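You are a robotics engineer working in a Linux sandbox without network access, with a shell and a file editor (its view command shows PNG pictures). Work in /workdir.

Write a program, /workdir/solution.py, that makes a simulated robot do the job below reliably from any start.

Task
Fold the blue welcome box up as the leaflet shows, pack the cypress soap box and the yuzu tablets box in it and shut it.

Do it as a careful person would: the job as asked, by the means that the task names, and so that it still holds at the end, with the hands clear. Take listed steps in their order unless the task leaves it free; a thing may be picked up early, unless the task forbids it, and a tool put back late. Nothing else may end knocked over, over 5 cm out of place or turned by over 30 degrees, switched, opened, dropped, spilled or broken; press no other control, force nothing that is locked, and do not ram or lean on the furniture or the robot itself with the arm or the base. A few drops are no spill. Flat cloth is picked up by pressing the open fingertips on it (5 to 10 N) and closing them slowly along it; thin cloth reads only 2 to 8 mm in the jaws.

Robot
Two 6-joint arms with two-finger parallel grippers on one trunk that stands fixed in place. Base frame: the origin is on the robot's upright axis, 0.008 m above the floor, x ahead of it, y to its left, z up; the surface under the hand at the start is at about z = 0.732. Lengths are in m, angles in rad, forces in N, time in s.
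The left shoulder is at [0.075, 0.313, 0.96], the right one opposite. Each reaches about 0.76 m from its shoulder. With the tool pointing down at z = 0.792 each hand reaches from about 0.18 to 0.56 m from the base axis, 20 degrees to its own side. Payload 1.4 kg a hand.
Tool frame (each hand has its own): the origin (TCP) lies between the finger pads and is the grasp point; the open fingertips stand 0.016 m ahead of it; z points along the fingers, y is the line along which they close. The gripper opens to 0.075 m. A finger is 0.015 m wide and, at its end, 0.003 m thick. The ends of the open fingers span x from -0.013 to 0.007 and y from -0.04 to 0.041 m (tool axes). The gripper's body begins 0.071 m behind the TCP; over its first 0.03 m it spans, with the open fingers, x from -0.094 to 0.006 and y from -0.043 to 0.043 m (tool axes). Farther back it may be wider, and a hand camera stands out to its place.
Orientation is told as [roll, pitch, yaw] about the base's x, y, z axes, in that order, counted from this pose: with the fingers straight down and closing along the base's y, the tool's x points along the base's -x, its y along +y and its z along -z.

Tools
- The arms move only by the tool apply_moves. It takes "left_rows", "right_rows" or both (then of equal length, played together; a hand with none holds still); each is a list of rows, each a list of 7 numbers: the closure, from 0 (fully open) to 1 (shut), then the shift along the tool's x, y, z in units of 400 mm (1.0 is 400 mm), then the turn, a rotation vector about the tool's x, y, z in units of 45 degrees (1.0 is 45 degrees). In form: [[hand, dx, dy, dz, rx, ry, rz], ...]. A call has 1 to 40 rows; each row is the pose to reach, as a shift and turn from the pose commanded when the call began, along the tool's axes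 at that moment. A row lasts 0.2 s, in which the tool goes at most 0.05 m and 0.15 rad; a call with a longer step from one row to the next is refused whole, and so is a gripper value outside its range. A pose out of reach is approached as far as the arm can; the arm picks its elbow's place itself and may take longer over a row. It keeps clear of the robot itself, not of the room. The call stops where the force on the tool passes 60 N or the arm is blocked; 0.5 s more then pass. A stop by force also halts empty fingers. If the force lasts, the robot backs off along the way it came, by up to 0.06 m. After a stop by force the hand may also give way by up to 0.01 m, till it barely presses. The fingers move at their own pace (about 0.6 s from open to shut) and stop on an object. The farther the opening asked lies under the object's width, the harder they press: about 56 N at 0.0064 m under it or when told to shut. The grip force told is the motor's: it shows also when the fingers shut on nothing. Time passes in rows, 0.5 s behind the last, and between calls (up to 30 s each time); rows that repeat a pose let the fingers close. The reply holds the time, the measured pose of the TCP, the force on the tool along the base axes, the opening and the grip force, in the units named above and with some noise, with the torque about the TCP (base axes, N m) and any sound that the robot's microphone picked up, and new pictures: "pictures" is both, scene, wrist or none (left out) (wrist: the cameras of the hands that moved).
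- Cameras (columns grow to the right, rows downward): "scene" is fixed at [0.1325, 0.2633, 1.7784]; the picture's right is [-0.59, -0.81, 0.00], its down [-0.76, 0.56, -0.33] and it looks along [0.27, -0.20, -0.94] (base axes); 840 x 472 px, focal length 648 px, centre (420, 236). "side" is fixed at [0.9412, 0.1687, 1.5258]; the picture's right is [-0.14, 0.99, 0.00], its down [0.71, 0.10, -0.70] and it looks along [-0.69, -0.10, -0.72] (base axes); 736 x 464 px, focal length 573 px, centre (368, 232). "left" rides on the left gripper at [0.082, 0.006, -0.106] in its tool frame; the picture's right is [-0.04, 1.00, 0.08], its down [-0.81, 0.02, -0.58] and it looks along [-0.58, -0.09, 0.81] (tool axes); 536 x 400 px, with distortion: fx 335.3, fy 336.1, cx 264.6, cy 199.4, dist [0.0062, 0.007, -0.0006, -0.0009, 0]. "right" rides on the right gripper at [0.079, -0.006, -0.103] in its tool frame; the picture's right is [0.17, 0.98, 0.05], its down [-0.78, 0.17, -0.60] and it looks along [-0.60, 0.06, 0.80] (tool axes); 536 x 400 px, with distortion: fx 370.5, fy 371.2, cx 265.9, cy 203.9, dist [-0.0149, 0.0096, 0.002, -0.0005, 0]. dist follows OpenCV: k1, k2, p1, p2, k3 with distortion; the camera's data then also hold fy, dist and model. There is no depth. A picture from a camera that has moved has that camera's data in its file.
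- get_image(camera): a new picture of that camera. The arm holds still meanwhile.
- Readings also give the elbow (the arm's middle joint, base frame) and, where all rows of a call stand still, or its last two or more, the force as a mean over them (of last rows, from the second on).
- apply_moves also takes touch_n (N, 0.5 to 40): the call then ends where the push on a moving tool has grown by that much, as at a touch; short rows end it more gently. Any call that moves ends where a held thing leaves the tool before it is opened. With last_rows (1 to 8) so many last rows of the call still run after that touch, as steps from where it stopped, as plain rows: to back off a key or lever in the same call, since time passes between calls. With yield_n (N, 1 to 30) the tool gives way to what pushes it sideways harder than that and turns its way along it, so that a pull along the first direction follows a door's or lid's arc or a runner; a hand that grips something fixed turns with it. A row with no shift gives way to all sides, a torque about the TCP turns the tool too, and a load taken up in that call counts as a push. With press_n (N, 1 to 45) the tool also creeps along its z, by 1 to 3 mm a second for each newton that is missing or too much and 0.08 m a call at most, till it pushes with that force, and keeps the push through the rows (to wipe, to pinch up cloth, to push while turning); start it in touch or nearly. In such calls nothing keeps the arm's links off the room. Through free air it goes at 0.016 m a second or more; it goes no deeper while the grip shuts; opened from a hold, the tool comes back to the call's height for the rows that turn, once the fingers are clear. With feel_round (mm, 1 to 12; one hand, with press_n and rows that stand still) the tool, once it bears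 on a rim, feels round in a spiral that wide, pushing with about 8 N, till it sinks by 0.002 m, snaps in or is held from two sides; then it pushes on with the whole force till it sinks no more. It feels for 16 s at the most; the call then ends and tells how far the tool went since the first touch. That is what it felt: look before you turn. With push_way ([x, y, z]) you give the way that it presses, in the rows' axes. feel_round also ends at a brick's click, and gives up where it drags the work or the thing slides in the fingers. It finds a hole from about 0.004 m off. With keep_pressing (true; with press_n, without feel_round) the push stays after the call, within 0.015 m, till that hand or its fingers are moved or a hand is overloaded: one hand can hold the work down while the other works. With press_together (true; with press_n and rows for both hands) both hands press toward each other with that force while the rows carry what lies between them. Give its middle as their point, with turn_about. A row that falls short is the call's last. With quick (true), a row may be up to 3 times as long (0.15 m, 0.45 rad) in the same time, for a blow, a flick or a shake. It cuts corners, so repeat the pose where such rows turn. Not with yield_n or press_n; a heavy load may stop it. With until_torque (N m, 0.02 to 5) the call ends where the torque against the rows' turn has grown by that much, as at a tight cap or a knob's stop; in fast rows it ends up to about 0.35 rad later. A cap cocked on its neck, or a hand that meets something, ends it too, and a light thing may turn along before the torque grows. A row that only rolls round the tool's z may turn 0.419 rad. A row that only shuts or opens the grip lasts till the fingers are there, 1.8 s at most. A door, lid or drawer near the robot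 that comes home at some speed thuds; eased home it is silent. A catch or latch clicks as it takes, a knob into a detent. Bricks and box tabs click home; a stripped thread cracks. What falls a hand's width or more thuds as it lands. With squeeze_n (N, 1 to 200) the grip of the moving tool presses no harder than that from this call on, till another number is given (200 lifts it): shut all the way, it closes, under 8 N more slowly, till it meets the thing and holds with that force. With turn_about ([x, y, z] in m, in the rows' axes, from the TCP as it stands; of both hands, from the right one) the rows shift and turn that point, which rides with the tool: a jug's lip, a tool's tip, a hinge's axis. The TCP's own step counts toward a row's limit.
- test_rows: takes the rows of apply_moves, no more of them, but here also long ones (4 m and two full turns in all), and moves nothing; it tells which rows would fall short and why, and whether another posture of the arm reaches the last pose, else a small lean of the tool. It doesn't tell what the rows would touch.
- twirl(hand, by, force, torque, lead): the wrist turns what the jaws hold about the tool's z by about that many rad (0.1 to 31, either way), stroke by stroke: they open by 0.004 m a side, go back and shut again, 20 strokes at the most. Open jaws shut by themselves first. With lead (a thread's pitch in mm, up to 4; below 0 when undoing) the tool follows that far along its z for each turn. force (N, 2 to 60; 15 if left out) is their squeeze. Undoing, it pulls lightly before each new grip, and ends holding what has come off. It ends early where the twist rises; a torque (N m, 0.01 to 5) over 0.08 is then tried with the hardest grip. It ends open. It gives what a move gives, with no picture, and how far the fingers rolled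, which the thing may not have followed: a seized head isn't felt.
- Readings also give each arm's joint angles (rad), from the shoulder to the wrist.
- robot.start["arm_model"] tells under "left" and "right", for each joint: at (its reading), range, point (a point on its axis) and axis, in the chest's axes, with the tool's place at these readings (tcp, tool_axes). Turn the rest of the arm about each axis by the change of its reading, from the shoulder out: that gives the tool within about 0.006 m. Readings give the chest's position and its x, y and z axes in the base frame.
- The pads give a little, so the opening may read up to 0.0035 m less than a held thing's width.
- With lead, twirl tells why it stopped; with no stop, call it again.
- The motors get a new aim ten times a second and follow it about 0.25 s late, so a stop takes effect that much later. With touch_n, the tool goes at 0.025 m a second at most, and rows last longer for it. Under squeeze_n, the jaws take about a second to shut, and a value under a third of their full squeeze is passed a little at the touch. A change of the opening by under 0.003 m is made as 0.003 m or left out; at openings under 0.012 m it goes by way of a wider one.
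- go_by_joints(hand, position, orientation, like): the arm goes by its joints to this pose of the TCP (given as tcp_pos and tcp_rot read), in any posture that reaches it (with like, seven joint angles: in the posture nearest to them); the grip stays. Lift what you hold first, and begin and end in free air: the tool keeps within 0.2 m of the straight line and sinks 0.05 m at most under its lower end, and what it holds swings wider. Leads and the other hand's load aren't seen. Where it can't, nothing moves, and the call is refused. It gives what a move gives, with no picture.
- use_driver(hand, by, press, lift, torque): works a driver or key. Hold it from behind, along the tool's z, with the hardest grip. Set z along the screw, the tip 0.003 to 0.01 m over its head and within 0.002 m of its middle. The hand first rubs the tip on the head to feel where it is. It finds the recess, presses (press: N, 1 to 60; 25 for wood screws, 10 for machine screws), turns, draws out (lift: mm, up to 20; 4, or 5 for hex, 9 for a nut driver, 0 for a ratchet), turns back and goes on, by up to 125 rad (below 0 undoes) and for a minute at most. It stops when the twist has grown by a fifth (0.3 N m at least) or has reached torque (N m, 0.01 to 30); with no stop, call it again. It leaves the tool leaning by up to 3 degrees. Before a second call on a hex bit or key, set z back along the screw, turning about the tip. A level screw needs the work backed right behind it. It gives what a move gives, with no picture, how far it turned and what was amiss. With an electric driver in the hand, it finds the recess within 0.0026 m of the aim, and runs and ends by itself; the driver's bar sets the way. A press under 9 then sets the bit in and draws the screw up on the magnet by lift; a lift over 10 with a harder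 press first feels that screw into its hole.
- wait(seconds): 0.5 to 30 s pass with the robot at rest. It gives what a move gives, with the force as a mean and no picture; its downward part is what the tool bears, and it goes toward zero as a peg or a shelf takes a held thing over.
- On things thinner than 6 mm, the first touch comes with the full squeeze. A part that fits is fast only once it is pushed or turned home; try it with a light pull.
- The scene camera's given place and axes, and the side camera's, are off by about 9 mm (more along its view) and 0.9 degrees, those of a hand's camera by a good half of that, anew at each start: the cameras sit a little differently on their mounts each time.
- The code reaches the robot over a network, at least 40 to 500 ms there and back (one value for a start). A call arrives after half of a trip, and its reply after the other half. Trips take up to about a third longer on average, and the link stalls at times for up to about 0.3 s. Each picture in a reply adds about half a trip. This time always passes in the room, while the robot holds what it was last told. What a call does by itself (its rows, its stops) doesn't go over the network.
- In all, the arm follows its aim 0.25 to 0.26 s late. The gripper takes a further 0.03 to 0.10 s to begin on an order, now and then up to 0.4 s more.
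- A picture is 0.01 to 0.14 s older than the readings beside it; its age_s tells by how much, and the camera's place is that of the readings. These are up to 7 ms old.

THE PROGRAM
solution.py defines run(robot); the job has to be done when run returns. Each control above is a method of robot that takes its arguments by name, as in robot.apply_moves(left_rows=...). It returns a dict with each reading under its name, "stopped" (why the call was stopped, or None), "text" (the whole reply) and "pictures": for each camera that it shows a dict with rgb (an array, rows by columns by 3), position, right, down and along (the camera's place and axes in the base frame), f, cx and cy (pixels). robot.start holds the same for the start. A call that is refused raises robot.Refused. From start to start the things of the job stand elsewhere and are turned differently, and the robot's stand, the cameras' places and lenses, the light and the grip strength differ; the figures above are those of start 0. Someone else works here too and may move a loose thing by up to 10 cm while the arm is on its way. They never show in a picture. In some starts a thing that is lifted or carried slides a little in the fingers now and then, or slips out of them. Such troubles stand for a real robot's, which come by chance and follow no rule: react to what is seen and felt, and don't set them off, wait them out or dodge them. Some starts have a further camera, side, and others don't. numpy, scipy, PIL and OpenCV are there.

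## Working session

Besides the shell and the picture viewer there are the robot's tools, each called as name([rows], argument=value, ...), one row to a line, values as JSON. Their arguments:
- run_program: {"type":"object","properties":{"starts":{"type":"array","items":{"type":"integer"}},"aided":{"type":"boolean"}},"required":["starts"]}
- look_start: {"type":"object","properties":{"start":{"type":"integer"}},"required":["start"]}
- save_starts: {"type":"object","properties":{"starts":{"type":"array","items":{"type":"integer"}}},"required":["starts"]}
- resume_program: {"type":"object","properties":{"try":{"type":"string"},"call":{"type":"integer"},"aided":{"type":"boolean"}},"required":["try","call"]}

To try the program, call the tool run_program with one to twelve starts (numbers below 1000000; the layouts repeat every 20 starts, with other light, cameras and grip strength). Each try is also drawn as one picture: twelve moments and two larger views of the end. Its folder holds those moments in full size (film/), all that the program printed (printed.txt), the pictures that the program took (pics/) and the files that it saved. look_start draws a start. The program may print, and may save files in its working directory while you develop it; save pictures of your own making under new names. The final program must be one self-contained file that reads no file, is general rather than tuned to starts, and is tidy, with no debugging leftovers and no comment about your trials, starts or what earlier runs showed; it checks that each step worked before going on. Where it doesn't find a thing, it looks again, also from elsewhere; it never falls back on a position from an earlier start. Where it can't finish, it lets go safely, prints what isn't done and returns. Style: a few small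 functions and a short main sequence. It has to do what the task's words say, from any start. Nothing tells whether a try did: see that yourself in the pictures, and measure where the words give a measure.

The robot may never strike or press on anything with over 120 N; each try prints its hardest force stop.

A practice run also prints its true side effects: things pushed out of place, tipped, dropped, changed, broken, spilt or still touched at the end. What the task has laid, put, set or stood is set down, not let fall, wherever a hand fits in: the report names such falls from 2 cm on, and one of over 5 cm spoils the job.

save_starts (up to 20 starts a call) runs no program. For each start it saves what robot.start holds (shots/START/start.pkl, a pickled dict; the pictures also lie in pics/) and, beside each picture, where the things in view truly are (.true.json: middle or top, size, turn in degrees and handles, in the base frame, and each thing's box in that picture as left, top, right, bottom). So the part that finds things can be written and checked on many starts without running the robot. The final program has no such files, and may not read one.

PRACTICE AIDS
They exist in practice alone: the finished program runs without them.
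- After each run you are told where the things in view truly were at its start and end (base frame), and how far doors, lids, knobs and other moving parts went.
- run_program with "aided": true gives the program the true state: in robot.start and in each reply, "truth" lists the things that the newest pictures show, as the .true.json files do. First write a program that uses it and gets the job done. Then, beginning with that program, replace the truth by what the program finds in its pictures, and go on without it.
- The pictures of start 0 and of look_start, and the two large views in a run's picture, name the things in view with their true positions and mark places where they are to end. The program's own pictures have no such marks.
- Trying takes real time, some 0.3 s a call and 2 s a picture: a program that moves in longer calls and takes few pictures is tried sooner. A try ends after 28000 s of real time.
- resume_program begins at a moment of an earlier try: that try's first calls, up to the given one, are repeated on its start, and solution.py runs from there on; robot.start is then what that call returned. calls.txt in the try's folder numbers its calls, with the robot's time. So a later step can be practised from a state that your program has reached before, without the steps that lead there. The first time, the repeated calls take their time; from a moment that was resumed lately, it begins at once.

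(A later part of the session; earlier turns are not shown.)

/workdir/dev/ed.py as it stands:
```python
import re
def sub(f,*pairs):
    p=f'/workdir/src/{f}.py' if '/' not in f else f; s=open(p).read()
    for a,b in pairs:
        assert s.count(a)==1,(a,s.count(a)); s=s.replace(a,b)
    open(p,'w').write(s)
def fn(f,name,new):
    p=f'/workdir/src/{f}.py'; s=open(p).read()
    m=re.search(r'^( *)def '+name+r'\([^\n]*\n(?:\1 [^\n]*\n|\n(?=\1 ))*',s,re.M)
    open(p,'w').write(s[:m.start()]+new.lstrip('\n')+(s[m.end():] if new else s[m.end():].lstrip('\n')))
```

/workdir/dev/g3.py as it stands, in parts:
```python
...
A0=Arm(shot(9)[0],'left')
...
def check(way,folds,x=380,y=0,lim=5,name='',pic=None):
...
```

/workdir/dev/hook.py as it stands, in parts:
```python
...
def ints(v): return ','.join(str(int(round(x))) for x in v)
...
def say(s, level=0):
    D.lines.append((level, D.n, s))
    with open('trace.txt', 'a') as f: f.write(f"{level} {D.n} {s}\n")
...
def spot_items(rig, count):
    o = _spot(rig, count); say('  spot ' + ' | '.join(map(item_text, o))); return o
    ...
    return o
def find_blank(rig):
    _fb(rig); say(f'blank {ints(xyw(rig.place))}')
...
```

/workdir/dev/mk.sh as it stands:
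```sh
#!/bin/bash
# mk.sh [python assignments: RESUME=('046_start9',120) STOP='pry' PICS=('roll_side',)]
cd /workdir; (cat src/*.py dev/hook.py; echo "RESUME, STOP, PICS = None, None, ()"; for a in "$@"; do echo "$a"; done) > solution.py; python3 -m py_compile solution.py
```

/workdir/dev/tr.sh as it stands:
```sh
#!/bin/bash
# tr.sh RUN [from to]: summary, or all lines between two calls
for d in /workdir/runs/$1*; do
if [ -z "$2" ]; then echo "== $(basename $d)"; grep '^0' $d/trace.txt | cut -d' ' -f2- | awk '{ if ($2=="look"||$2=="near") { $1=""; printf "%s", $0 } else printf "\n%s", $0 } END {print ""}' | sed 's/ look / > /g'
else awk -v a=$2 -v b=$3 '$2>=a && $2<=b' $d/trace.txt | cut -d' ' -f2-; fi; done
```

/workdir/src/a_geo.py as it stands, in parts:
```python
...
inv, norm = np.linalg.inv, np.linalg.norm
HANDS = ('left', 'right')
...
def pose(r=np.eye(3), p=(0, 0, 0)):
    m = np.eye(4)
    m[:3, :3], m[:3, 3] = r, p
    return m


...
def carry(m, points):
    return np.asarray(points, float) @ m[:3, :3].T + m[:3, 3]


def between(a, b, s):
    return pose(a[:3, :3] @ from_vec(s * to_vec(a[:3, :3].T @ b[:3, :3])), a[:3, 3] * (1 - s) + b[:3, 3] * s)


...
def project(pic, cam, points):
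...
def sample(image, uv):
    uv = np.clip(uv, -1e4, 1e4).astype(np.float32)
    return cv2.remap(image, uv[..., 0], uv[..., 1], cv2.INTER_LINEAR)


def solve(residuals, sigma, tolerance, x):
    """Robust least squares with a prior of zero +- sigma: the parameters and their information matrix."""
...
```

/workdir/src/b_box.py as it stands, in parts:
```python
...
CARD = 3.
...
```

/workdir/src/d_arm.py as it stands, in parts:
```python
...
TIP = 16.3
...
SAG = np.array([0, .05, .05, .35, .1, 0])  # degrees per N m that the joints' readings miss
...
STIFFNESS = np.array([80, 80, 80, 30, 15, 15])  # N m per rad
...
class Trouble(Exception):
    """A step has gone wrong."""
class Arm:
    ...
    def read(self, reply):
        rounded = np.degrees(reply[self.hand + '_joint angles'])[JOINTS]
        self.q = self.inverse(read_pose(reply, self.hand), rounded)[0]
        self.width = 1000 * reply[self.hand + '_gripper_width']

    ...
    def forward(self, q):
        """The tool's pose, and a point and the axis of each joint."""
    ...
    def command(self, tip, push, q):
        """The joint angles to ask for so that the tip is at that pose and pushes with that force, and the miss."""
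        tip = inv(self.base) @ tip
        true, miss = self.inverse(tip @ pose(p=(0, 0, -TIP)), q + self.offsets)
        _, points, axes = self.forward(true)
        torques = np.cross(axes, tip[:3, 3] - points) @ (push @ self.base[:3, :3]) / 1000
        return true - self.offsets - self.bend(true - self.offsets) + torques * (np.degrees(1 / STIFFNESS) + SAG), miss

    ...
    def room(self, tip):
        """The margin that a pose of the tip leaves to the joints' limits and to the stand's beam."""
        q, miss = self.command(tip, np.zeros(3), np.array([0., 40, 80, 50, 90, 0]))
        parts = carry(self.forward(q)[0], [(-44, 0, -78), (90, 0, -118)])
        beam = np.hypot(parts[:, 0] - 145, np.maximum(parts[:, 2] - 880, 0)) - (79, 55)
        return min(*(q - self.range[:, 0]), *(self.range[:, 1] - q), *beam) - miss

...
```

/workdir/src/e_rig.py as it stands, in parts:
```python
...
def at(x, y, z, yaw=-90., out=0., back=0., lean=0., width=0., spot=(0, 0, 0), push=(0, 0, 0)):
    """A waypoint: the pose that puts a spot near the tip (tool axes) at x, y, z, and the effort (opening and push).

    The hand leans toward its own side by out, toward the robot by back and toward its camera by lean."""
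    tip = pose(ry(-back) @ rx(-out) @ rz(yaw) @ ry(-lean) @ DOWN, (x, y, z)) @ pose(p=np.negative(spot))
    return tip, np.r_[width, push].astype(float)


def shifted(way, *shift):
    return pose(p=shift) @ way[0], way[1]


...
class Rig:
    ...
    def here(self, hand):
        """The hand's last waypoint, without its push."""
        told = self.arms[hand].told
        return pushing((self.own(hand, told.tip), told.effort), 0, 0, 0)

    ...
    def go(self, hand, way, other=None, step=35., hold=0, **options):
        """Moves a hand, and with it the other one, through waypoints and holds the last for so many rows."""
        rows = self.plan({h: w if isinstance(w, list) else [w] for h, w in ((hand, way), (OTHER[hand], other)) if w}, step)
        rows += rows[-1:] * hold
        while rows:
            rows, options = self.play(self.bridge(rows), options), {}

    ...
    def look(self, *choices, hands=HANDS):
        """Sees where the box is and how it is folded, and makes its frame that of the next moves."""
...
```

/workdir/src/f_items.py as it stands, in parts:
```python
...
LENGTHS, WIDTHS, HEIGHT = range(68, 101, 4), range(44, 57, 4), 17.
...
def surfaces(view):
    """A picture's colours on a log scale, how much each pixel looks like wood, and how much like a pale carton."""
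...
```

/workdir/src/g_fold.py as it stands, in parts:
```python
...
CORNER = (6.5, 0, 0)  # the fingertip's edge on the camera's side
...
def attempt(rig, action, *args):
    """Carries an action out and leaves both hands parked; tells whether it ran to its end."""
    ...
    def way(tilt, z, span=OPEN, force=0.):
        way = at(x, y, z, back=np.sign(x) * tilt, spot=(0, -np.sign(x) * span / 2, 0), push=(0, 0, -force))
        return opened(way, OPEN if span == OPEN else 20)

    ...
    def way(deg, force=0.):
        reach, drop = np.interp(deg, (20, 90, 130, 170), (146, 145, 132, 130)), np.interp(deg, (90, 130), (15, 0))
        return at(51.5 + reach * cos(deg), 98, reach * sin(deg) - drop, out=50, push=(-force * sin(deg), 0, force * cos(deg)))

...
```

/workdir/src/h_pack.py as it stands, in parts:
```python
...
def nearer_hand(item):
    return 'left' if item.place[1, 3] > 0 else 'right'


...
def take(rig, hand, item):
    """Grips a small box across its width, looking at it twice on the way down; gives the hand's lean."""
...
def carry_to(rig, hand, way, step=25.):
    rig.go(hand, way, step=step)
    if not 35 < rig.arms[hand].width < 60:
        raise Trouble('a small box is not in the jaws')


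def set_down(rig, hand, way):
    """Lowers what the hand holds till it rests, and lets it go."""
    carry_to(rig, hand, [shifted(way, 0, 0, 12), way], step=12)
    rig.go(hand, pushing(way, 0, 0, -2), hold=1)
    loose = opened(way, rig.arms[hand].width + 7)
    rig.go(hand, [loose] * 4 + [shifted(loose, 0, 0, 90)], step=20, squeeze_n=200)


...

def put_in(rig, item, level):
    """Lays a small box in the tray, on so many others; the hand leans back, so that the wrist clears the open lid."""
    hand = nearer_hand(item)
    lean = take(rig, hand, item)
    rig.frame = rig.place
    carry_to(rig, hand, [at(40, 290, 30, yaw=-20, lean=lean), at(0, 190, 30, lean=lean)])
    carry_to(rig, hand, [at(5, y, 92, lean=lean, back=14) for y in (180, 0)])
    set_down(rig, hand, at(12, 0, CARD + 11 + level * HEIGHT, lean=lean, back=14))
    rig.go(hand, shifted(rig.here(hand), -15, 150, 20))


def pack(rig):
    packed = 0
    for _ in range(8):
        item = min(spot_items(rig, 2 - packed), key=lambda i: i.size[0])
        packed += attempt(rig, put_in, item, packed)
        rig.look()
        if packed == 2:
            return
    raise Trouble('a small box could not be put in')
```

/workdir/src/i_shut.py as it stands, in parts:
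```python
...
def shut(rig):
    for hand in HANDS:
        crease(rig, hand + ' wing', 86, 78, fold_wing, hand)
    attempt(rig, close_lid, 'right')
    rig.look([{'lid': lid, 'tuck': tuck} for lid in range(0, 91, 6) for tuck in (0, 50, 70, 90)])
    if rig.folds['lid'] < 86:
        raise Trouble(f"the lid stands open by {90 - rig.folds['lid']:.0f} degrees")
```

```bash
cd /workdir && dev/tr.sh 052 249 256; dev/tr.sh 052 282 286;  dev/tr.sh 052 303 306; dev/tr.sh 052 363 381; dev/tr.sh 045 2>/dev/null | tail -3; cut -c1-150 runs/045_start9/printed.txt | tail -42
```

```text
249   look 381,0,0 e0,-1,1 front90+0 back89-1 lfe88-5 lbe85-1 lo50-1 lt55-1 li60+0 rfe90-6 rbe89-5 ro90+0 rt91-14 ri88+13
250 roll_side+10 || l -23,101,41 e-1,-1,1
251 roll_side+11 lbe=89 lo=86 lt=67 li=74|| l -25,84,35 e-1,7,-2
252 roll_side+12 lo=88 lt=77 li=82|| l -26,84,6 e-5,3,-6
253 roll_side+15 lo=90 lt=69 li=111|| l -25,93,8 e-3,3,-5 w8
254 ! roll_side+18 heard: click
254 roll_side+18 lt=80 li=100|| l -28,93,1 e-6,3,-6 w9
255 roll_side+19 || l -24,93,6 e-3,3,-1 w9
256 roll_side+20 || l -103,224,175 e2,-1,0
282 put_in+6 |box -6,17,0| r 3,2,89 e-2,2,-3 w48
283 set_down+2 |box -4,18,0| r 11,0,15 e-1,0,1 w48
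284 set_down+3 |box -4,18,0| r 10,1,13 e-2,1,-1 w48
285 set_down+5 |box -5,18,0| r 11,0,99 e-1,0,-5
286 put_in+8 |box -5,18,0| r -2,150,124 e1,0,0
303 put_in+6 |box -4,-16,-1| l 6,-3,89 e1,-3,-3 w47
304 set_down+2 |box -4,-16,-1| l 11,0,32 e-1,0,1 w47
305 set_down+3 |box -4,-16,-1| l 10,1,30 e-2,1,-1 w47
306 set_down+5 |box -4,-16,-1| l 9,-1,117 e-3,-1,-4
363 fold_tuck+11 tuck=51|| r 31,30,226 e0,0,1
364 close_lid+11 || r 64,20,200 e1,2,1
365 close_lid+12 back=91 lid=12 tuck=92|| r 26,23,150 e-5,4,0
366 follow+4 lid=20 tuck=101|| r 14,22,140 e-6,4,-4
367 follow+4 lid=23 tuck=104|| r 6,22,131 e-4,3,-4
368 follow+4 lid=25 tuck=111|| r 2,22,124 e2,3,-3
369 free_front+2 || l -51,47,45 e0,-2,1 w3
370 free_front+3 || l -105,224,174 e0,-1,-1
371 follow+4 lid=32 tuck=117|| r -5,22,116 e2,3,3 w38
372 follow+4 lid=43 tuck=120|box 8,6,-1| r -7,17,104 e4,-2,4
373 follow+4 lid=56 tuck=117|box 8,6,-1| r -16,16,90 e0,-3,-1
374 follow+4 lid=63|box 8,6,-1| r -19,16,81 e0,-3,-1
375 follow+4 lid=68|box 8,6,-1| r -20,16,75 e0,-3,-1
376 close_lid+16 tuck=104|box 6,5,-1| r -36,17,81 e7,-2,1
377 close_lid+17 lid=78 tuck=99|box 6,5,-1| r -40,17,72 e6,-2,7
378 close_lid+18 lw=88|box 6,5,-1| r -40,16,70 e6,-2,5
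379 close_lid+19 |box 5,5,-2| r -45,20,77 e1,1,-3
380 close_lid+20 |box 5,5,-2| r -43,18,159 e3,-1,-5
381 park+2 |box 5,5,-2| l -105,225,175 e0,0,0 r -104,225,174 e1,0,-1
381   c 18,-27,-89 z3 t0 y 15,36,91 z3 t15
== 045_start9

#1 at: front=90 back=89 tuck=51 lfe=89 lbe=89 lo=90 lt=91 li=88 lw=89 rfe=89 rbe=89 ro=90 rt=92 ri=88 rw=90 || r 65,20,199 e1,1,-1
#2 t90: lid=11 tuck=97 || r 24,24,148 e-7,5,-2
#3 a: back=91 lid=20 tuck=103 || r 9,23,136 e-10,4,-7
   drag 0.0
#4 a: lid=23 || r 3,23,131 e-7,4,-4
   drag 0.0
#5 a: lid=26 tuck=106 || r -1,22,126 e-2,3,-1
   drag 0.0
#8 free: tuck=108 | box 2,1,0,-1,0| l 1,232,170 e1,2,0
#9 b: lid=35 | box 3,1,0,-1,0| r -10,21,116 e-1,2,1
   drag 0.0
#10 b: lid=48 tuck=105 | box 8,5,0,-1,0| r -15,19,103 e0,0,0
   drag 0.1
#11 b: lid=57 tuck=103 | box 9,5,0,-1,0| r -21,18,90 e0,-1,-2
   drag 0.0
#12 b: tuck=105 | box 11,6,0,-1,0| r -21,17,87 e3,-2,4
   drag 1.0
  ! 13 b stopped in row 1 (right hand): the held thing left the tool; the commanded pose is now the measured one
#14 b: lid=67 | box 11,7,0,-2,0| r -26,15,77 e0,-4,1
   drag 1.1
#15 75: lid=76 tuck=100 | box 6,3,0,-2,0| r -47,19,75 e-4,0,-5
#16 90: lid=92 tuck=88 | box 4,2,0,-2,0| r -50,21,60 e-4,3,-5
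#17 press:  | box 4,2,0,-2,0| r -50,22,58 e-5,3,-7
#18 up:  | box 4,2,0,-2,0| r -50,22,72 e-4,4,-8
#19 off:  | box 4,2,0,-2,0| r -2,231,166 e-2,1,-4
#20 w:  | box 4,2,0,-2,0| r -2,231,166 e-2,1,-4
91.5 88.0
#22 w:  | box 4,2,0,-2,0| r -3,231,166 e-3,1,-4
91.5 88.0
#24 w:  | box 4,2,0,-2,0| r -3,231,166 e-3,1,-4
91.5 88.0
n0 191 {'front': 89, 'back': 91, 'lid': 92, 'tuck': 88, 'lfe': 89, 'lbe': 90, 'lo': 90, 'lt': 91, 'li': 88, 'lw': 89, 'rfe': 89, 'rbe': 89, 'ro': 90, 
```

```bash
cd /workdir && dev/tr.sh 052 279 281;  dev/tr.sh 052 301 302; python3 dev/lk.py 052 384; cat dev/lk.py; cat > /tmp/a.py <<'E'
exec(open('/workdir/dev/g3.py').read())
F={'front':90,'back':89,**{f'{h} {p}':90 for h in HANDS for p in ('front ear','back ear','outer','top','inner')}}
W=[at(40,290,30,yaw=-20,lean=12,width=48),at(0,190,30,lean=12,width=48),at(5,180,92,lean=12,back=14,width=48),at(5,0,92,lean=12,back=14,width=48)]
for a,b in zip(W,W[1:]):
    for s in (0,.25,.5,.75): check((between(a[0],b[0],s),a[1]),F,x=365,y=25,lim=12,name=ints(between(a[0],b[0],s)[:3,3]))
E
python3 /tmp/a.py
```

```text
279 take+14 || r 0,1,4 e0,1,-1 w48
280 take+15 || r 1,-2,12 e1,-2,-8 w48
281 put_in+5 |box -5,16,0| r 1,191,28 e1,1,-2 w48
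301 take+15 || l 3,5,11 e3,5,-9 w47
302 put_in+5 |box -4,-16,-1| l 0,192,29 e0,2,-1 w47
# lk.py RUN n,n [t|e]: overlays of the looks ending at these calls (truth or estimate)
exec(open('/workdir/dev/pre.py').read())
O=[]
for e,V in looks(sys.argv[1]):
    if e['n'] in eval(sys.argv[2]+','):
        f=e['tfolds'] if sys.argv[3:]!=['e'] else e['folds']
        O+=[overlay(v,e['place'],f,(440,330),text=str(e['n'])) for v in V]
grid(O,3)
40,290,30    
30,265,30    
20,240,30 lw/fing 8   
10,215,30 lw/fing 6   
0,190,30 lid/fing 8 lw/fing 3   
1,188,46 lid/fing 7 lw/fing 6   
2,185,61 tuck/fing 10 lw/fing 11   
4,182,76    
5,180,92    
5,135,92    
5,90,92    
5,45,92    
```

View /workdir/v/m.png

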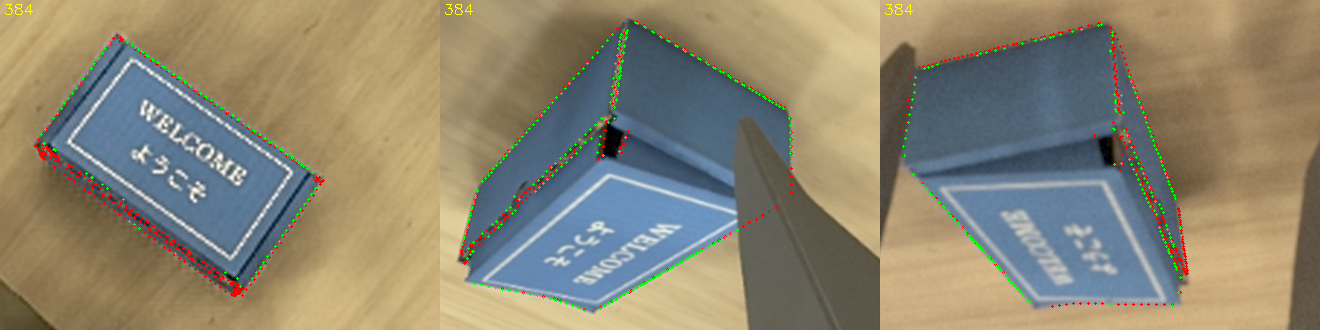

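```bash
cd /workdir && python3 - <<'E'
exec(open('dev/ed.py').read())
fn('h_pack','put_in','''
def put_in(rig, item, level):
    """Lays a small box in the tray, on so many others; the hand leans back, so that the wrist clears the open lid."""
    hand = nearer_hand(item)
    lean = take(rig, hand, item)
    rig.frame = rig.place
    carry_to(rig, hand, [at(20, 310, 30, yaw=-20, lean=lean), at(-25, 235, 30, lean=lean)])
    rig.look(hands=[])
    carry_to(rig, hand, [at(0, y, 92, lean=lean, back=14) for y in (200, 0)])
    set_down(rig, hand, at(12, 0, CARD + 11 + level * HEIGHT, lean=lean, back=14))
    rig.go(hand, shifted(rig.here(hand), -15, 150, 20))


def contents(rig):
    """The colour in the middle of the tray, apart from its brightness."""
    view = rig.view('scene')
    points = carry(rig.place, [[(x, y, 25) for x in range(-10, 31, 2) for y in range(-30, 31, 2)]])
    colour = np.median(sample(surfaces(view)[0], project(view.pic, view.camera, points))[0], 0)
    return colour - colour.mean()
''')
fn('h_pack','pack','''
def pack(rig):
    packed = 0
    for _ in range(8):
        item = min(spot_items(rig, 2 - packed), key=lambda i: i.size[0])
        before = contents(rig)
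        attempt(rig, put_in, item, packed)
        rig.look()
        packed += int(norm(contents(rig) - before) > .12)
        if packed == 2:
            return
    raise Trouble('a small box could not be put in')
''')
sub('i_shut',("for lid in range(0, 91, 6) for tuck in (0, 50, 70, 90)]","for lid in range(0, 94, 3) for tuck in (0, 40, 55, 70, min(105, 178 - lid))]"))
sub('/workdir/dev/hook.py',("def find_blank(rig):","_contents = contents\ndef contents(rig):\n    o = _contents(rig); say('  near c' + ints(100 * o)); return o\ndef find_blank(rig):"))
E
dev/mk.sh
```

```text
(no output)
```

run_program(starts=[0,1,2,3], aided=true)

```text
start 0: the program ran to its end; ended at 311 s after 174 calls; force stops 0; side effects: none; picture: runs/053_start0/film.png
truly, at the start (base frame, m): blue welcome box middle [0.265, -0.015, 0.734], turned -92.0 degrees; cypress soap box middle [0.455, -0.228, 0.741], turned -89.0 degrees; blue welcome box inside top [0.269, -0.015, 0.735], turned -92.0 degrees; yuzu tablets box middle [0.445, 0.401, 0.741], turned -53.0 degrees; blue welcome box right back ear middle [0.341, -0.13, 0.734], turned to 0.0 degrees (shut 90.0, open 0.0); blue welcome box right lid wing middle [0.422, -0.123, 0.734], turned to 0.0 degrees (shut 90.0, open 0.0); blue welcome box right outer wall middle [0.262, -0.138, 0.734], turned to -0.0 degrees (shut 90.0, open 0.0); blue welcome box right wall top middle [0.261, -0.17, 0.734], turned to -0.0 degrees (shut 90.0, open 0.0); blue welcome box right inner wall middle [0.26, -0.201, 0.734], turned to -0.0 degrees (shut 90.0, open 0.0); blue welcome box back wall middle [0.346, -0.017, 0.734], turned to -0.0 degrees (shut 90.0, open 0.0); blue welcome box lid middle [0.425, -0.02,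 0.734], turned to -0.0 degrees (shut 90.0, open 0.0); blue welcome box right front ear middle [0.183, -0.125, 0.734], turned to -0.0 degrees (shut 90.0, open 0.0); blue welcome box tuck flap middle [0.5, -0.022, 0.734], turned to -0.0 degrees (shut 90.0, open 0.0); blue welcome box front wall middle [0.185, -0.013, 0.734], turned to 0.0 degrees (shut 90.0, open 0.0); blue pyjama top middle [0.569, 0.597, 0.766], its own corners (two of the hem, then the upper outer ends) [[0.597, 0.499, 0.735], [0.604, 0.591, 0.734], [0.644, 0.663, 0.736], [0.472, 0.566, 0.733]], the middle of its top edge [0.532, 0.693, 0.743], 23% lying open; blue welcome box left lid wing middle [0.428, 0.083, 0.734], turned to 0.0 degrees (shut 90.0, open 0.0)
truly, at the end (base frame, m): blue welcome box middle [0.365, 0.011, 0.734], turned -87.0 degrees; cypress soap box middle [0.478, -0.254, 0.741], turned -1.0 degrees; blue welcome box inside top [0.369, 0.012, 0.735], turned -87.0 degrees; yuzu tablets box middle [0.445, 0.401, 0.741], turned -53.0 degrees; blue welcome box left inner wall middle [0.356, 0.198, 0.734], turned to -0.0 degrees (shut 90.0, open 0.0); blue welcome box left front ear middle [0.282, 0.12, 0.741], turned to 1.1 degrees (shut 90.0, open 0.0); blue welcome box right inner wall middle [0.374, -0.175, 0.734], turned to 0.3 degrees (shut 90.0, open 0.0); blue welcome box left wall top middle [0.358, 0.166, 0.734], turned to 0.3 degrees (shut 90.0, open 0.0); blue welcome box right front ear middle [0.292, -0.105, 0.741], turned to 0.0 degrees (shut 90.0, open 0.0); blue welcome box right wall top middle [0.372, -0.143, 0.734], turned to 1.1 degrees (shut 90.0, open 0.0); blue welcome box left lid wing middle [0.447, 0.119, 0.836], turned to -0.6 degrees (shut 90.0,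 open 0.0); blue welcome box left outer wall middle [0.359, 0.134, 0.734], turned to 0.0 degrees (shut 90.0, open 0.0); blue welcome box right outer wall middle [0.371, -0.111, 0.734], turned to -0.0 degrees (shut 90.0, open 0.0); blue welcome box left back ear middle [0.421, 0.127, 0.76], turned to -1.3 degrees (shut 90.0, open 0.0); blue welcome box right lid wing middle [0.457, -0.087, 0.836], turned to -0.0 degrees (shut 90.0, open 0.0); blue welcome box right back ear middle [0.431, -0.098, 0.76], turned to -1.1 degrees (shut 90.0, open 0.0)
truly, parts that move: blue welcome box right back ear turns from 90 (shut) to 0 (open) degrees: 0 at the start, -3.8 to 0 on the way, -1.1 at the end; blue welcome box right lid wing turns from 90 (shut) to 0 (open) degrees: 0 at the start, 0 to 0 on the way, -0 at the end; blue welcome box right outer wall turns from 90 (shut) to 0 (open) degrees: -0 at the start, -0.1 to 0.5 on the way, -0 at the end; blue welcome box right wall top turns from 90 (shut) to 0 (open) degrees: -0 at the start, -0.4 to 1.2 on the way, 1.1 at the end; blue welcome box right inner wall turns from 90 (shut) to 0 (open) degrees: -0 at the start, -0 to 0.4 on the way, 0.3 at the end; blue welcome box back wall turns from 90 (shut) to 0 (open) degrees: -0 at the start, -0 to 77.8 on the way, 77.8 at the end; blue welcome box lid turns from 90 (shut) to 0 (open) degrees: -0 at the start, -1.1 to 10.3 on the way, 1.3 at the end; blue welcome box right front ear turns from 90 (shut) to 0 (open) degrees: -0 at the start, -0 to -0 on the way, 0 at the end
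FAILED the box does not slide into place 339 s

start 1: the program ran to its end; ended at 255 s after 128 calls; force stops 0; side effects: none; picture: runs/053_start1/film.png
truly, at the start (base frame, m): blue welcome box middle [0.379, -0.088, 0.733], turned -105.0 degrees; cypress soap box middle [0.518, -0.433, 0.742], turned 79.0 degrees; blue welcome box inside top [0.382, -0.089, 0.735], turned -105.0 degrees; yuzu tablets box middle [0.606, 0.207, 0.741], turned -7.0 degrees; blue welcome box right inner wall middle [0.33, -0.267, 0.733], turned to -0.0 degrees (shut 90.0, open 0.0); blue welcome box right wall top middle [0.338, -0.237, 0.733], turned to -0.0 degrees (shut 90.0, open 0.0); blue pyjama top middle [0.74, 0.499, 0.766], its own corners (two of the hem, then the upper outer ends) [[0.758, 0.399, 0.735], [0.774, 0.49, 0.733], [0.821, 0.557, 0.736], [0.641, 0.479, 0.733]], the middle of its top edge [0.713, 0.599, 0.743], 23% lying open; blue welcome box left inner wall middle [0.427, 0.092, 0.733], turned to -0.0 degrees (shut 90.0, open 0.0); blue welcome box right outer wall middle [0.346, -0.206, 0.733], turned to -0.0 degrees (shut 90.0, open 0.0); blue welcome box right back ear middle [0.425, -0.217, 0.733], turned to 0.0 degrees (shut 90.0, open 0.0)
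truly, at the end (base frame, m): blue welcome box middle [0.338, 0.004, 0.734], turned -91.0 degrees; cypress soap box middle [0.518, -0.433, 0.742], turned 79.0 degrees; blue welcome box inside top [0.342, 0.004, 0.735], turned -91.0 degrees; yuzu tablets box middle [0.606, 0.207, 0.741], turned -7.0 degrees; blue welcome box left inner wall middle [0.339, 0.19, 0.734], turned to -0.0 degrees (shut 90.0, open 0.0); blue welcome box right inner wall middle [0.336, -0.182, 0.734], turned to -0.0 degrees (shut 90.0, open 0.0); blue welcome box left wall top middle [0.339, 0.159, 0.734], turned to 0.2 degrees (shut 90.0, open 0.0); blue welcome box right wall top middle [0.336, -0.151, 0.734], turned to 0.3 degrees (shut 90.0, open 0.0); blue welcome box left front ear middle [0.26, 0.117, 0.734], turned to 1.0 degrees (shut 90.0, open 0.0); blue welcome box left outer wall middle [0.339, 0.126, 0.734], turned to -0.0 degrees (shut 90.0, open 0.0); blue welcome box right outer wall middle [0.336, -0.119, 0.733], turned to -0.0 degrees (shut 90.0, open 0.0); blue welcome box right front ear middle [0.257, -0.108, 0.734], turned to 0.0 degrees (shut 90.0, open 0.0); blue welcome box left back ear middle [0.416, 0.116, 0.742], turned to 1.2 degrees (shut 90.0, open 0.0); blue welcome box right back ear middle [0.414, -0.109, 0.742], turned to 0.0 degrees (shut 90.0, open 0.0); blue welcome box right lid wing middle [0.491, -0.101, 0.766], turned to 0.0 degrees (shut 90.0, open 0.0); blue welcome box left lid wing middle [0.493, 0.106, 0.767], turned to 1.1 degrees (shut 90.0, open 0.0)
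truly, parts that move: blue welcome box right inner wall turns from 90 (shut) to 0 (open) degrees: -0 at the start, -0 to -0 on the way, -0 at the end; blue welcome box right wall top turns from 90 (shut) to 0 (open) degrees: -0 at the start, -0 to 0.3 on the way, 0.3 at the end; blue welcome box left inner wall turns from 90 (shut) to 0 (open) degrees: -0 at the start, -0 to -0 on the way, -0 at the end; blue welcome box right outer wall turns from 90 (shut) to 0 (open) degrees: -0 at the start, -0 to -0 on the way, -0 at the end; blue welcome box right back ear turns from 90 (shut) to 0 (open) degrees: 0 at the start, 0 to 0 on the way, 0 at the end; blue welcome box right front ear turns from 90 (shut) to 0 (open) degrees: -0 at the start, -0 to -0 on the way, 0 at the end; blue welcome box left wall top turns from 90 (shut) to 0 (open) degrees: -0 at the start, -0 to 0.2 on the way, 0.2 at the end; blue welcome box left outer wall turns from 90 (shut) to 0 (open) degrees: -0 at the start, -0 to 1.1 on the way, -0 at the end
FAILED the box does not slide into place 254 s

start 2: the program ran to its end; ended at 188 s after 112 calls; force stops 0; side effects: none; picture: runs/053_start2/film.png
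truly, at the start (base frame, m): blue welcome box middle [0.424, -0.014, 0.733], turned -55.0 degrees; cypress soap box middle [0.575, -0.233, 0.741], turned -16.0 degrees; blue welcome box inside top [0.428, -0.012, 0.735], turned -55.0 degrees; yuzu tablets box middle [0.501, 0.308, 0.739], turned 144.0 degrees; blue welcome box left inner wall middle [0.318, 0.139, 0.733], turned to -0.0 degrees (shut 90.0, open 0.0); blue welcome box left wall top middle [0.336, 0.114, 0.733], turned to -0.0 degrees (shut 90.0, open 0.0); blue welcome box left outer wall middle [0.355, 0.087, 0.733], turned to -0.0 degrees (shut 90.0, open 0.0); blue welcome box left front ear middle [0.295, 0.034, 0.733], turned to -0.0 degrees (shut 90.0, open 0.0); blue welcome box left back ear middle [0.425, 0.124, 0.733], turned to 0.0 degrees (shut 90.0, open 0.0); blue welcome box front wall middle [0.358, -0.059, 0.733], turned to 0.0 degrees (shut 90.0, open 0.0); blue welcome box left lid wing middle [0.497, 0.162, 0.733], turned to 0.0 degrees (shut 90.0, open 0.0); blue welcome box back wall middle [0.491, 0.032, 0.733], turned to -0.0 degrees (shut 90.0, open 0.0); blue welcome box lid middle [0.555, 0.077, 0.733], turned to -0.0 degrees (shut 90.0, open 0.0); blue welcome box right front ear middle [0.423, -0.151, 0.733], turned to -0.0 degrees (shut 90.0, open 0.0); blue welcome box right outer wall middle [0.494, -0.115, 0.733], turned to -0.0 degrees (shut 90.0, open 0.0); blue welcome box right back ear middle [0.553, -0.061, 0.733], turned to 0.0 degrees (shut 90.0, open 0.0)
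truly, at the end (base frame, m): blue welcome box middle [0.384, -0.004, 0.733], turned -78.0 degrees; cypress soap box middle [0.568, -0.315, 0.741], turned 0.0 degrees; blue welcome box inside top [0.388, -0.003, 0.735], turned -78.0 degrees; yuzu tablets box middle [0.501, 0.308, 0.739], turned 144.0 degrees; blue welcome box left inner wall middle [0.346, 0.178, 0.733], turned to 0.0 degrees (shut 90.0, open 0.0); blue welcome box right front ear middle [0.33, -0.13, 0.733], turned to 0.0 degrees (shut 90.0, open 0.0); blue welcome box left wall top middle [0.352, 0.148, 0.733], turned to 0.1 degrees (shut 90.0, open 0.0); blue welcome box left front ear middle [0.284, 0.09, 0.733], turned to 0.0 degrees (shut 90.0, open 0.0); blue welcome box left outer wall middle [0.359, 0.116, 0.733], turned to 0.0 degrees (shut 90.0, open 0.0); blue welcome box right inner wall middle [0.422, -0.186, 0.733], turned to 0.0 degrees (shut 90.0, open 0.0); blue welcome box right wall top middle [0.416, -0.156, 0.733], turned to 0.2 degrees (shut 90.0, open 0.0); blue welcome box right outer wall middle [0.409, -0.124, 0.733], turned to 0.0 degrees (shut 90.0, open 0.0); blue welcome box left back ear middle [0.439, 0.122, 0.733], turned to 0.0 degrees (shut 90.0, open 0.0); blue welcome box front wall middle [0.306, -0.02, 0.733], turned to 0.0 degrees (shut 90.0, open 0.0); blue welcome box right back ear middle [0.485, -0.098, 0.733], turned to 0.0 degrees (shut 90.0, open 0.0); blue welcome box left lid wing middle [0.519, 0.13, 0.733], turned to 0.0 degrees (shut 90.0, open 0.0)
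truly, parts that move: blue welcome box left inner wall turns from 90 (shut) to 0 (open) degrees: -0 at the start, -0 to -0 on the way, 0 at the end; blue welcome box left wall top turns from 90 (shut) to 0 (open) degrees: -0 at the start, -0 to 0.1 on the way, 0.1 at the end; blue welcome box left outer wall turns from 90 (shut) to 0 (open) degrees: -0 at the start, -0 to -0 on the way, 0 at the end; blue welcome box left front ear turns from 90 (shut) to 0 (open) degrees: -0 at the start, -0 to -0 on the way, 0 at the end; blue welcome box left back ear turns from 90 (shut) to 0 (open) degrees: 0 at the start, 0 to 0 on the way, 0 at the end; blue welcome box front wall turns from 90 (shut) to 0 (open) degrees: 0 at the start, 0 to 0 on the way, 0 at the end; blue welcome box left lid wing turns from 90 (shut) to 0 (open) degrees: 0 at the start, 0 to 0 on the way, 0 at the end; blue welcome box back wall turns from 90 (shut) to 0 (open) degrees: -0 at the start, -0 to 0.1 on the way, -0 at the end
FAILED the box does not slide into place 198 s

start 3: the program ran to its end; ended at 281 s after 165 calls; force stops 0; side effects: none; picture: runs/053_start3/film.png
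truly, at the start (base frame, m): blue welcome box middle [0.312, 0.087, 0.739], turned -86.0 degrees; cypress soap box middle [0.396, -0.213, 0.747], turned 151.0 degrees; blue welcome box inside top [0.316, 0.087, 0.74], turned -86.0 degrees; yuzu tablets box middle [0.488, 0.367, 0.745], turned -16.0 degrees; blue welcome box right front ear middle [0.241, -0.031, 0.739], turned to -0.0 degrees (shut 90.0, open 0.0); blue welcome box right wall top middle [0.322, -0.068, 0.739], turned to -0.0 degrees (shut 90.0, open 0.0); blue welcome box right outer wall middle [0.32, -0.036, 0.739], turned to -0.0 degrees (shut 90.0, open 0.0); blue welcome box right inner wall middle [0.324, -0.099, 0.739], turned to -0.0 degrees (shut 90.0, open 0.0); blue welcome box right back ear middle [0.398, -0.021, 0.739], turned to 0.0 degrees (shut 90.0, open 0.0); blue welcome box front wall middle [0.232, 0.081, 0.739], turned to 0.0 degrees (shut 90.0, open 0.0); blue welcome box back wall middle [0.393, 0.092, 0.739], turned to -0.0 degrees (shut 90.0, open 0.0); blue welcome box right lid wing middle [0.478, -0.006, 0.739], turned to 0.0 degrees (shut 90.0, open 0.0); blue welcome box lid middle [0.471, 0.097, 0.739], turned to -0.0 degrees (shut 90.0, open 0.0); blue welcome box left front ear middle [0.226, 0.194, 0.739], turned to -0.0 degrees (shut 90.0, open 0.0); blue welcome box left outer wall middle [0.305, 0.209, 0.739], turned to -0.0 degrees (shut 90.0, open 0.0); blue welcome box left inner wall middle [0.3, 0.273, 0.739], turned to -0.0 degrees (shut 90.0, open 0.0)
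truly, at the end (base frame, m): blue welcome box middle [0.312, 0.087, 0.739], turned -86.0 degrees; cypress soap box middle [0.396, -0.213, 0.747], turned 151.0 degrees; blue welcome box inside top [0.316, 0.087, 0.74], turned -86.0 degrees; yuzu tablets box middle [0.488, 0.367, 0.745], turned -16.0 degrees; blue welcome box left inner wall middle [0.3, 0.273, 0.739], turned to -0.0 degrees (shut 90.0, open 0.0); blue welcome box left wall top middle [0.302, 0.241, 0.739], turned to -0.0 degrees (shut 90.0, open 0.0); blue welcome box left outer wall middle [0.305, 0.209, 0.739], turned to -0.0 degrees (shut 90.0, open 0.0); blue welcome box left front ear middle [0.226, 0.194, 0.739], turned to -0.0 degrees (shut 90.0, open 0.0); blue welcome box left back ear middle [0.384, 0.204, 0.739], turned to 0.0 degrees (shut 90.0, open 0.0)
truly, parts that move: blue welcome box right front ear turns from 90 (shut) to 0 (open) degrees: -0 at the start, -0 to -0 on the way, -0 at the end; blue welcome box right wall top turns from 90 (shut) to 0 (open) degrees: -0 at the start, -0 to -0 on the way, -0 at the end; blue welcome box right outer wall turns from 90 (shut) to 0 (open) degrees: -0 at the start, -0 to -0 on the way, -0 at the end; blue welcome box right inner wall turns from 90 (shut) to 0 (open) degrees: -0 at the start, -0 to -0 on the way, -0 at the end; blue welcome box right back ear turns from 90 (shut) to 0 (open) degrees: 0 at the start, 0 to 0 on the way, 0 at the end; blue welcome box front wall turns from 90 (shut) to 0 (open) degrees: 0 at the start, 0 to 0 on the way, 0 at the end; blue welcome box back wall turns from 90 (shut) to 0 (open) degrees: -0 at the start, -0 to -0 on the way, -0 at the end; blue welcome box right lid wing turns from 90 (shut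) to 0 (open) degrees: 0 at the start, 0 to 0 on the way, 0 at the end
FAILED the arms could not be measured against the box 237 s
```

```bash
cd /workdir; for r in 053 054 055 056; do dev/tr.sh $r; done
```

```text
== 053_start0

2 blank 250,-18,-2
55 cal 1,0,0,1,3,1 m-3,-1,5 0,0,0,-2,-1,1 m2,2,-2 W0,-3,0
59   spot 1.03@447,397 e2,1,1 | 0.69@452,-234 e3,-3,1
59 set_aside  near 0.44@452,-232 e1,-3,1 near 0.24@451,-231 e0,-4,1
72   c 221,-231,1 z0 t0 y 165,422,-51 z0 t0
76   spot 1.04@447,397 e2,1,1 | 1.01@476,-258 e-2,-1,1 > 265,-18,-2 e0,0,0
80 pry left 36 104 > 259,-18,-3 e-1,0,0 back19+1
89 slide  > 290,-3,-4 e0,0,0 back19-3
97 slide  > 296,-2,-3 e0,0,0 back19-3
105 slide  > 299,-1,-3 e0,0,-1 back19-3
113 pry right -38 45
114 ! pry+7 right hand : row 8 (row 8: the arm would meet the robot's body; short by 0.019 m and 0.0 rad)
115 ! pry+8 right hand : row 2 (row 2: the arm would meet the robot's body; short by 0.006 m and 0.0 rad)
116 ! pry+9 right hand : row 1 (row 1: the arm would meet the robot's body; short by 0.017 m and 0.035 rad)
117 ! pry+10 right hand : row 2 (row 2: the arm would meet the robot's body; short by 0.013 m and 0.035 rad) > 309,0,-2 e0,-1,0 front0-0 back16+0
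122 pry right -38 45
124 ! pry+8 right hand : row 6 (row 6: the arm would meet the robot's body; short by 0.012 m and 0.035 rad)
125 ! pry+9 right hand : row 1 (row 1: the arm would meet the robot's body; short by 0.01 m and 0.017 rad) > 313,-1,-2 e0,0,-1 floor6-0 front14+0 back16-1
131 fold_back left > 318,7,-2 e0,0,-1 floor0-0 back78-1
142 slide  > 347,10,0 e0,0,-1 back78-7
150 slide  > 355,10,1 e0,-1,-1 back78-8
158 slide  > 361,9,2 e0,0,-1 back78-8
166 slide  > 365,8,2 e0,0,-1 back78-8
174 FAILED the box does not slide into place
== 053_start1

2 blank 404,-78,-16
55 cal 0,-1,0,1,1,-2 m1,1,12 -1,0,1,-1,1,-2 m0,3,8 W-6,-2,-1
59   spot 1.32@505,-438 e0,-1,2 | 1.10@603,202 e-1,1,0 > 371,-90,-16 e0,0,0
63 slide  > 337,-20,-5 e0,0,0 back-0-1
71 slide  > 327,-7,-1 e0,-1,0 back0-0
79 slide  > 323,-4,0 e1,-1,0 back0-0
87 pry left 36 104 > 316,0,-3 e0,0,0 back19-0
96 slide  > 321,0,-2 e0,-1,0 back19-1
104 slide  > 325,1,-2 e1,-1,0 back19-1
112 slide  > 329,1,-2 e0,0,0 back19-1
120 slide  > 332,1,-1 e0,-1,1 back19-1
128 FAILED the box does not slide into place
== 053_start2

2 blank 416,-12,34
55 cal 0,0,0,0,0,3 m-1,1,14 0,0,0,-1,-1,-1 m1,3,-9 W0,-3,-1
59   spot 0.94@502,301 e3,3,1 | 0.72@574,-239 e2,2,1
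59 set_aside  near 0.35@574,-239 e2,2,1 near 0.37@573,-239 e1,1,1
72   c -55,-329,-35 z0 t0 y 248,220,109 z0 t0
76   spot 1.11@566,-322 e3,0,1 | 0.99@502,301 e3,3,1 > 424,-19,34 e-1,0,0
80 slide  > 414,-16,24 e0,0,0 back-0-0
88 slide  > 400,-13,18 e-1,0,0 back-0+0
96 slide  > 390,-10,14 e0,-1,0 back-0-0
104 slide  > 384,-9,11 e-1,-1,0 back-0+0
112 FAILED the box does not slide into place
== 053_start3

2 blank 290,90,4
57 blank 290,90,4
112 blank 290,90,4
165 FAILED the arms could not be measured against the box
== 054*

== 055*

== 056*
grep: /workdir/runs/054*/trace.txt: No such file or directory
grep: /workdir/runs/055*/trace.txt: No such file or directory
grep: /workdir/runs/056*/trace.txt: No such file or directory
```

```bash
cd /workdir && dev/tr.sh 053_start1 96 112 | grep -v park; dev/tr.sh 053_start2 80 96 | grep -v park; dev/tr.sh 053_start0 142 155 | grep -v park; dev/tr.sh 053_start0 113 127
```

```text
96   look 316,0,-3 e0,0,0 back19-0
96 slide 
97 slide+7 || l 2,130,23 e2,0,4 r 0,131,21 e0,1,2
98 slide+8 || l -5,134,6 e-5,4,-1 r -5,134,7 e-5,4,0
99 slide+11 || l -42,135,10 e-42,5,3 r -55,135,12 e-55,5,5
100 slide+12 |box 5,0,1| l -1,160,95 e-1,0,-2 r -4,158,95 e-4,-2,-2
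104   look 321,0,-2 e0,-1,0 back19-1
104 slide 
105 slide+7 || l 2,128,23 e2,-2,4 r 1,131,21 e1,1,2
106 slide+8 || l -5,133,6 e-5,3,-1 r -4,134,7 e-4,4,0
107 slide+11 || l -38,134,9 e-38,4,2 r -48,136,11 e-48,6,4
108 slide+12 |box 3,2,0| l -1,158,97 e-1,-2,0 r -3,156,97 e-3,-4,0
112   look 325,1,-2 e1,-1,0 back19-1
112 slide 
80   look 424,-19,34 e-1,0,0 
80 slide 
81 slide+7 || l -1,120,21 e-1,0,2 r 0,122,21 e0,2,2
82 slide+8 || l -5,125,7 e-5,5,0 r -4,122,6 e-4,2,-1
83 slide+11 |box -9,11,-8| l -32,130,7 e-32,10,0 r 13,116,8 e13,-4,1
84 slide+12 |box -7,7,-10| l -2,149,93 e-2,-1,-4 r -1,152,94 e-1,2,-3
88   look 414,-16,24 e0,0,0 back-0-0
88 slide 
89 slide+7 || l 2,119,22 e2,-1,3 r 2,121,21 e2,2,2
90 slide+8 || l -5,124,6 e-5,4,-1 r -5,122,6 e-5,2,-1
91 slide+11 |box -11,9,-6| l -19,124,6 e-19,5,-1 r 14,118,8 e14,-2,1
92 slide+12 |box -11,9,-6| l -2,149,94 e-2,0,-3 r -1,151,94 e-1,1,-3
96   look 400,-13,18 e-1,0,0 back-0+0
96 slide 
142   look 318,7,-2 e0,0,-1 floor0-0 back78-1
142 slide 
143 slide+7 || l 2,129,20 e2,-1,1 r -8,139,8 e-8,10,-11
144 slide+8 || l -3,133,6 e-3,4,-1 r -7,140,6 e-7,10,-1
145 slide+11 || l -61,140,11 e-61,11,4 r -73,134,13 e-73,4,6
146 slide+12 lw=-1|box 29,4,3| l -1,158,95 e-1,-2,-2 r -11,163,81 e-11,3,-16
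150   look 347,10,0 e0,0,-1 back78-7
150 slide 
151 slide+7 || l 2,128,21 e2,-1,2 r -9,140,8 e-9,10,-11
152 slide+8 || l -4,134,6 e-4,4,-1 r -8,140,7 e-8,10,0
153 slide+11 || l -41,143,9 e-41,13,2 r -43,131,10 e-43,1,3
154 slide+12 |box 8,0,2| l -1,160,95 e-1,0,-2 r -11,164,77 e-11,4,-20
113   look 299,-1,-3 e0,0,-1 back19-3
113 pry right -38 45
114 ! pry+7 right hand : row 8 (row 8: the arm would meet the robot's body; short by 0.019 m and 0.0 rad)
114 pry+7 back=16|| r -74,42,62 e1,-3,52
115 ! pry+8 right hand : row 2 (row 2: the arm would meet the robot's body; short by 0.006 m and 0.0 rad)
115 pry+8 || r -74,42,61 e2,-3,60
116 ! pry+9 right hand : row 1 (row 1: the arm would meet the robot's body; short by 0.017 m and 0.035 rad)
116 pry+9 || r -74,43,61 e-1,-2,59 w67
117 ! pry+10 right hand : row 2 (row 2: the arm would meet the robot's body; short by 0.013 m and 0.035 rad)
117 pry+10 || r -79,52,41 e-13,7,19 w43
118 pry+11 |box 9,2,1| r -77,44,109 e-1,-1,-1
119 park+2 |box 9,2,1| l -108,223,173 e-3,-2,-2 r -106,225,172 e-1,0,-3
122   look 309,0,-2 e0,-1,0 front0-0 back16+0
122 pry right -38 45
123 pry+7 || r -76,43,10 e-1,-2,0
124 ! pry+8 right hand : row 6 (row 6: the arm would meet the robot's body; short by 0.012 m and 0.035 rad)
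124 pry+8 || r -77,43,2 e-1,-2,0
125 ! pry+9 right hand : row 1 (row 1: the arm would meet the robot's body; short by 0.01 m and 0.017 rad)
125 pry+9 || r -76,44,2 e-3,-1,0 w69
126 pry+10 front=38|box 4,-1,1| r -73,48,14 e-7,3,-9 w53
127 pry+11 floor=6 front=14|box 4,-1,1| r -84,49,94 e-8,4,-16
```

```bash
cd /workdir && cat >> dev/g3.py <<'E'
def stiff(way,x=380,y=0):
    a=A0; a.base=pose(p=(-x,-y,-740)); q,_=a.command(way[0],np.zeros(3),np.array([0.,40,80,50,90,0]))
    t,p,ax=a.forward(q); J=np.cross(ax,carry(t,(0,0,TIP))-p).T
    return inv(J@np.diag(1/STIFFNESS+np.radians(SAG))@J.T/1000)
E
cat > /tmp/a.py <<'E'
exec(open('/workdir/dev/g3.py').read())
np.set_printoptions(precision=2)
for kw in (dict(out=38),dict(out=20),dict(out=0),dict(yaw=0),dict(yaw=0,out=20),dict(yaw=-45,out=10)):
    K=stiff(at(0,135,3,spot=CORNER,**kw),320); print(kw,K.round(2).tolist(),K@(42,-5,-3))
E
python3 /tmp/a.py; grep -h slide+11 runs/04[678]*/trace.txt | head
```

```text
{'out': 38} [[0.28, -0.15, -0.38], [-0.15, 0.6, 0.62], [-0.38, 0.62, 1.35]] [ 13.69 -11.26 -23.3 ]
{'out': 20} [[0.28, -0.04, -0.34], [-0.04, 0.33, 0.31], [-0.34, 0.31, 1.2]] [ 12.98  -4.36 -19.33]
{'out': 0} [[0.29, 0.04, -0.24], [0.04, 0.24, 0.06], [-0.24, 0.06, 0.88]] [ 12.51   0.28 -13.09]
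{'yaw': 0} [[0.22, 0.02, -0.14], [0.02, 0.28, 0.14], [-0.14, 0.14, 0.83]] [ 9.55 -1.14 -9.14]
{'yaw': 0, 'out': 20} [[0.21, -0.04, -0.18], [-0.04, 0.45, 0.36], [-0.18, 0.36, 0.94]] [  9.68  -5.16 -12.05]
{'yaw': -45, 'out': 10} [[0.23, 0.0, -0.19], [0.0, 0.29, 0.18], [-0.19, 0.18, 0.91]] [ 10.23  -1.82 -11.57]
1 67 slide+11 |box -8,-44,2| l -1,152,94 e-1,2,-3 r -2,151,95 e-2,1,-2
1 75 slide+11 |box -1,-4,0| l -3,149,92 e-3,-1,-5 r -2,149,94 e-2,-1,-3
1 92 slide+11 |box 48,-7,2| l -2,160,95 e-2,0,-2 r 0,158,95 e0,-2,-2
1 152 slide+11 |box 0,-5,4| l 7,133,7 e7,3,0 r -2,130,6 e-2,0,-1
```

```bash
cd /workdir && cat > /tmp/a.py <<'E'
exec(open('/workdir/dev/g3.py').read())
np.set_printoptions(precision=2)
for kw in (dict(out=0,back=-10),dict(out=0,back=-20),dict(out=10,back=-20),dict(out=0,back=-28),dict(yaw=-45,back=-15)):
    o=[]
    for x,y in ((260,0),(320,0),(380,0),(310,-100),(350,170),(480,0)):
        w=at(0,135,3,spot=CORNER,**kw); K=stiff(w,x,y); r=np.linalg.solve(K[:2,:2],K[2,:2]); A0.base=np.eye(4)
        o.append(f"{r[0]:.1f},{r[1]:.1f} k{K[0,0]:.2f},{K[1,1]:.2f} r{A0.room(pose(p=(x,y,740))@w[0]):.0f},{A0.room(pose(p=(x,y+30,830))@w[0]):.0f}")
    print(kw,' | '.join(o))
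E
python3 /tmp/a.py; grep -n "slide" -A12 dev/steps.py | head -40
```

```text
{'out': 0, 'back': -10} -0.5,0.4 k0.24,0.25 r53,34 | -0.6,0.3 k0.23,0.25 r46,30 | -0.5,0.2 k0.23,0.23 r37,23 | -0.4,0.4 k0.23,0.23 r38,25 | -0.8,-0.2 k0.21,0.31 r36,30 | -0.4,0.1 k0.26,0.21 r16,4
{'out': 0, 'back': -20} -0.1,0.2 k0.23,0.26 r42,25 | -0.2,0.1 k0.22,0.25 r33,19 | -0.3,0.1 k0.22,0.24 r23,10 | -0.2,0.3 k0.23,0.24 r25,14 | -0.3,-0.2 k0.19,0.30 r35,18 | -0.5,0.2 k0.30,0.20 r-23,-62
{'out': 10, 'back': -20} -0.2,0.5 k0.22,0.29 r48,30 | -0.3,0.4 k0.21,0.27 r39,23 | -0.3,0.3 k0.21,0.25 r29,14 | -0.2,0.5 k0.22,0.26 r36,22 | -0.3,-0.1 k0.19,0.29 r30,17 | -0.3,0.2 k0.26,0.21 r-59,-45
{'out': 0, 'back': -28} 0.2,0.1 k0.24,0.27 r33,18 | 0.0,0.1 k0.23,0.26 r22,9 | -0.1,0.1 k0.24,0.25 r10,-7 | -0.0,0.2 k0.24,0.25 r14,4 | -0.0,-0.2 k0.21,0.30 r24,9 | -0.5,0.2 k0.29,0.20 r-60,-97
{'yaw': -45, 'back': -15} -0.0,0.3 k0.23,0.28 r39,29 | -0.2,0.2 k0.22,0.26 r37,23 | -0.2,0.2 k0.23,0.24 r26,14 | -0.1,0.4 k0.23,0.25 r29,18 | -0.3,-0.2 k0.20,0.29 r38,22 | -0.4,0.1 k0.26,0.21 r-20,-74
65:def slide(r, goal):
66-    way = lambda z, f=0: at(0, 135, z, out=38, width=50, spot=CORNER, push=(0, 0, -f))
67-    r.go([way(80), way(14)], [way(80), way(14)])
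68-    r.go(way(CARD, 4), way(CARD, 4), step=6)
69-    r.frame = goal
70-    r.go(way(CARD, 4), way(CARD, 4), step=10)
71-    r.go([way(15), way(80)], [way(15), way(80)], step=15, tag='slid')
72-
73-
74-def wall_way(s, a, force=3., reach=46.):
75-    return at(s * (51.5 + reach * cos(a) + 3 * sin(a)), 25, 1.5 + reach * sin(a) - 1.5 * cos(a), out=25, spot=CORNER,
76-              push=(-s * force * sin(a), 0, force * cos(a)))
77-
```

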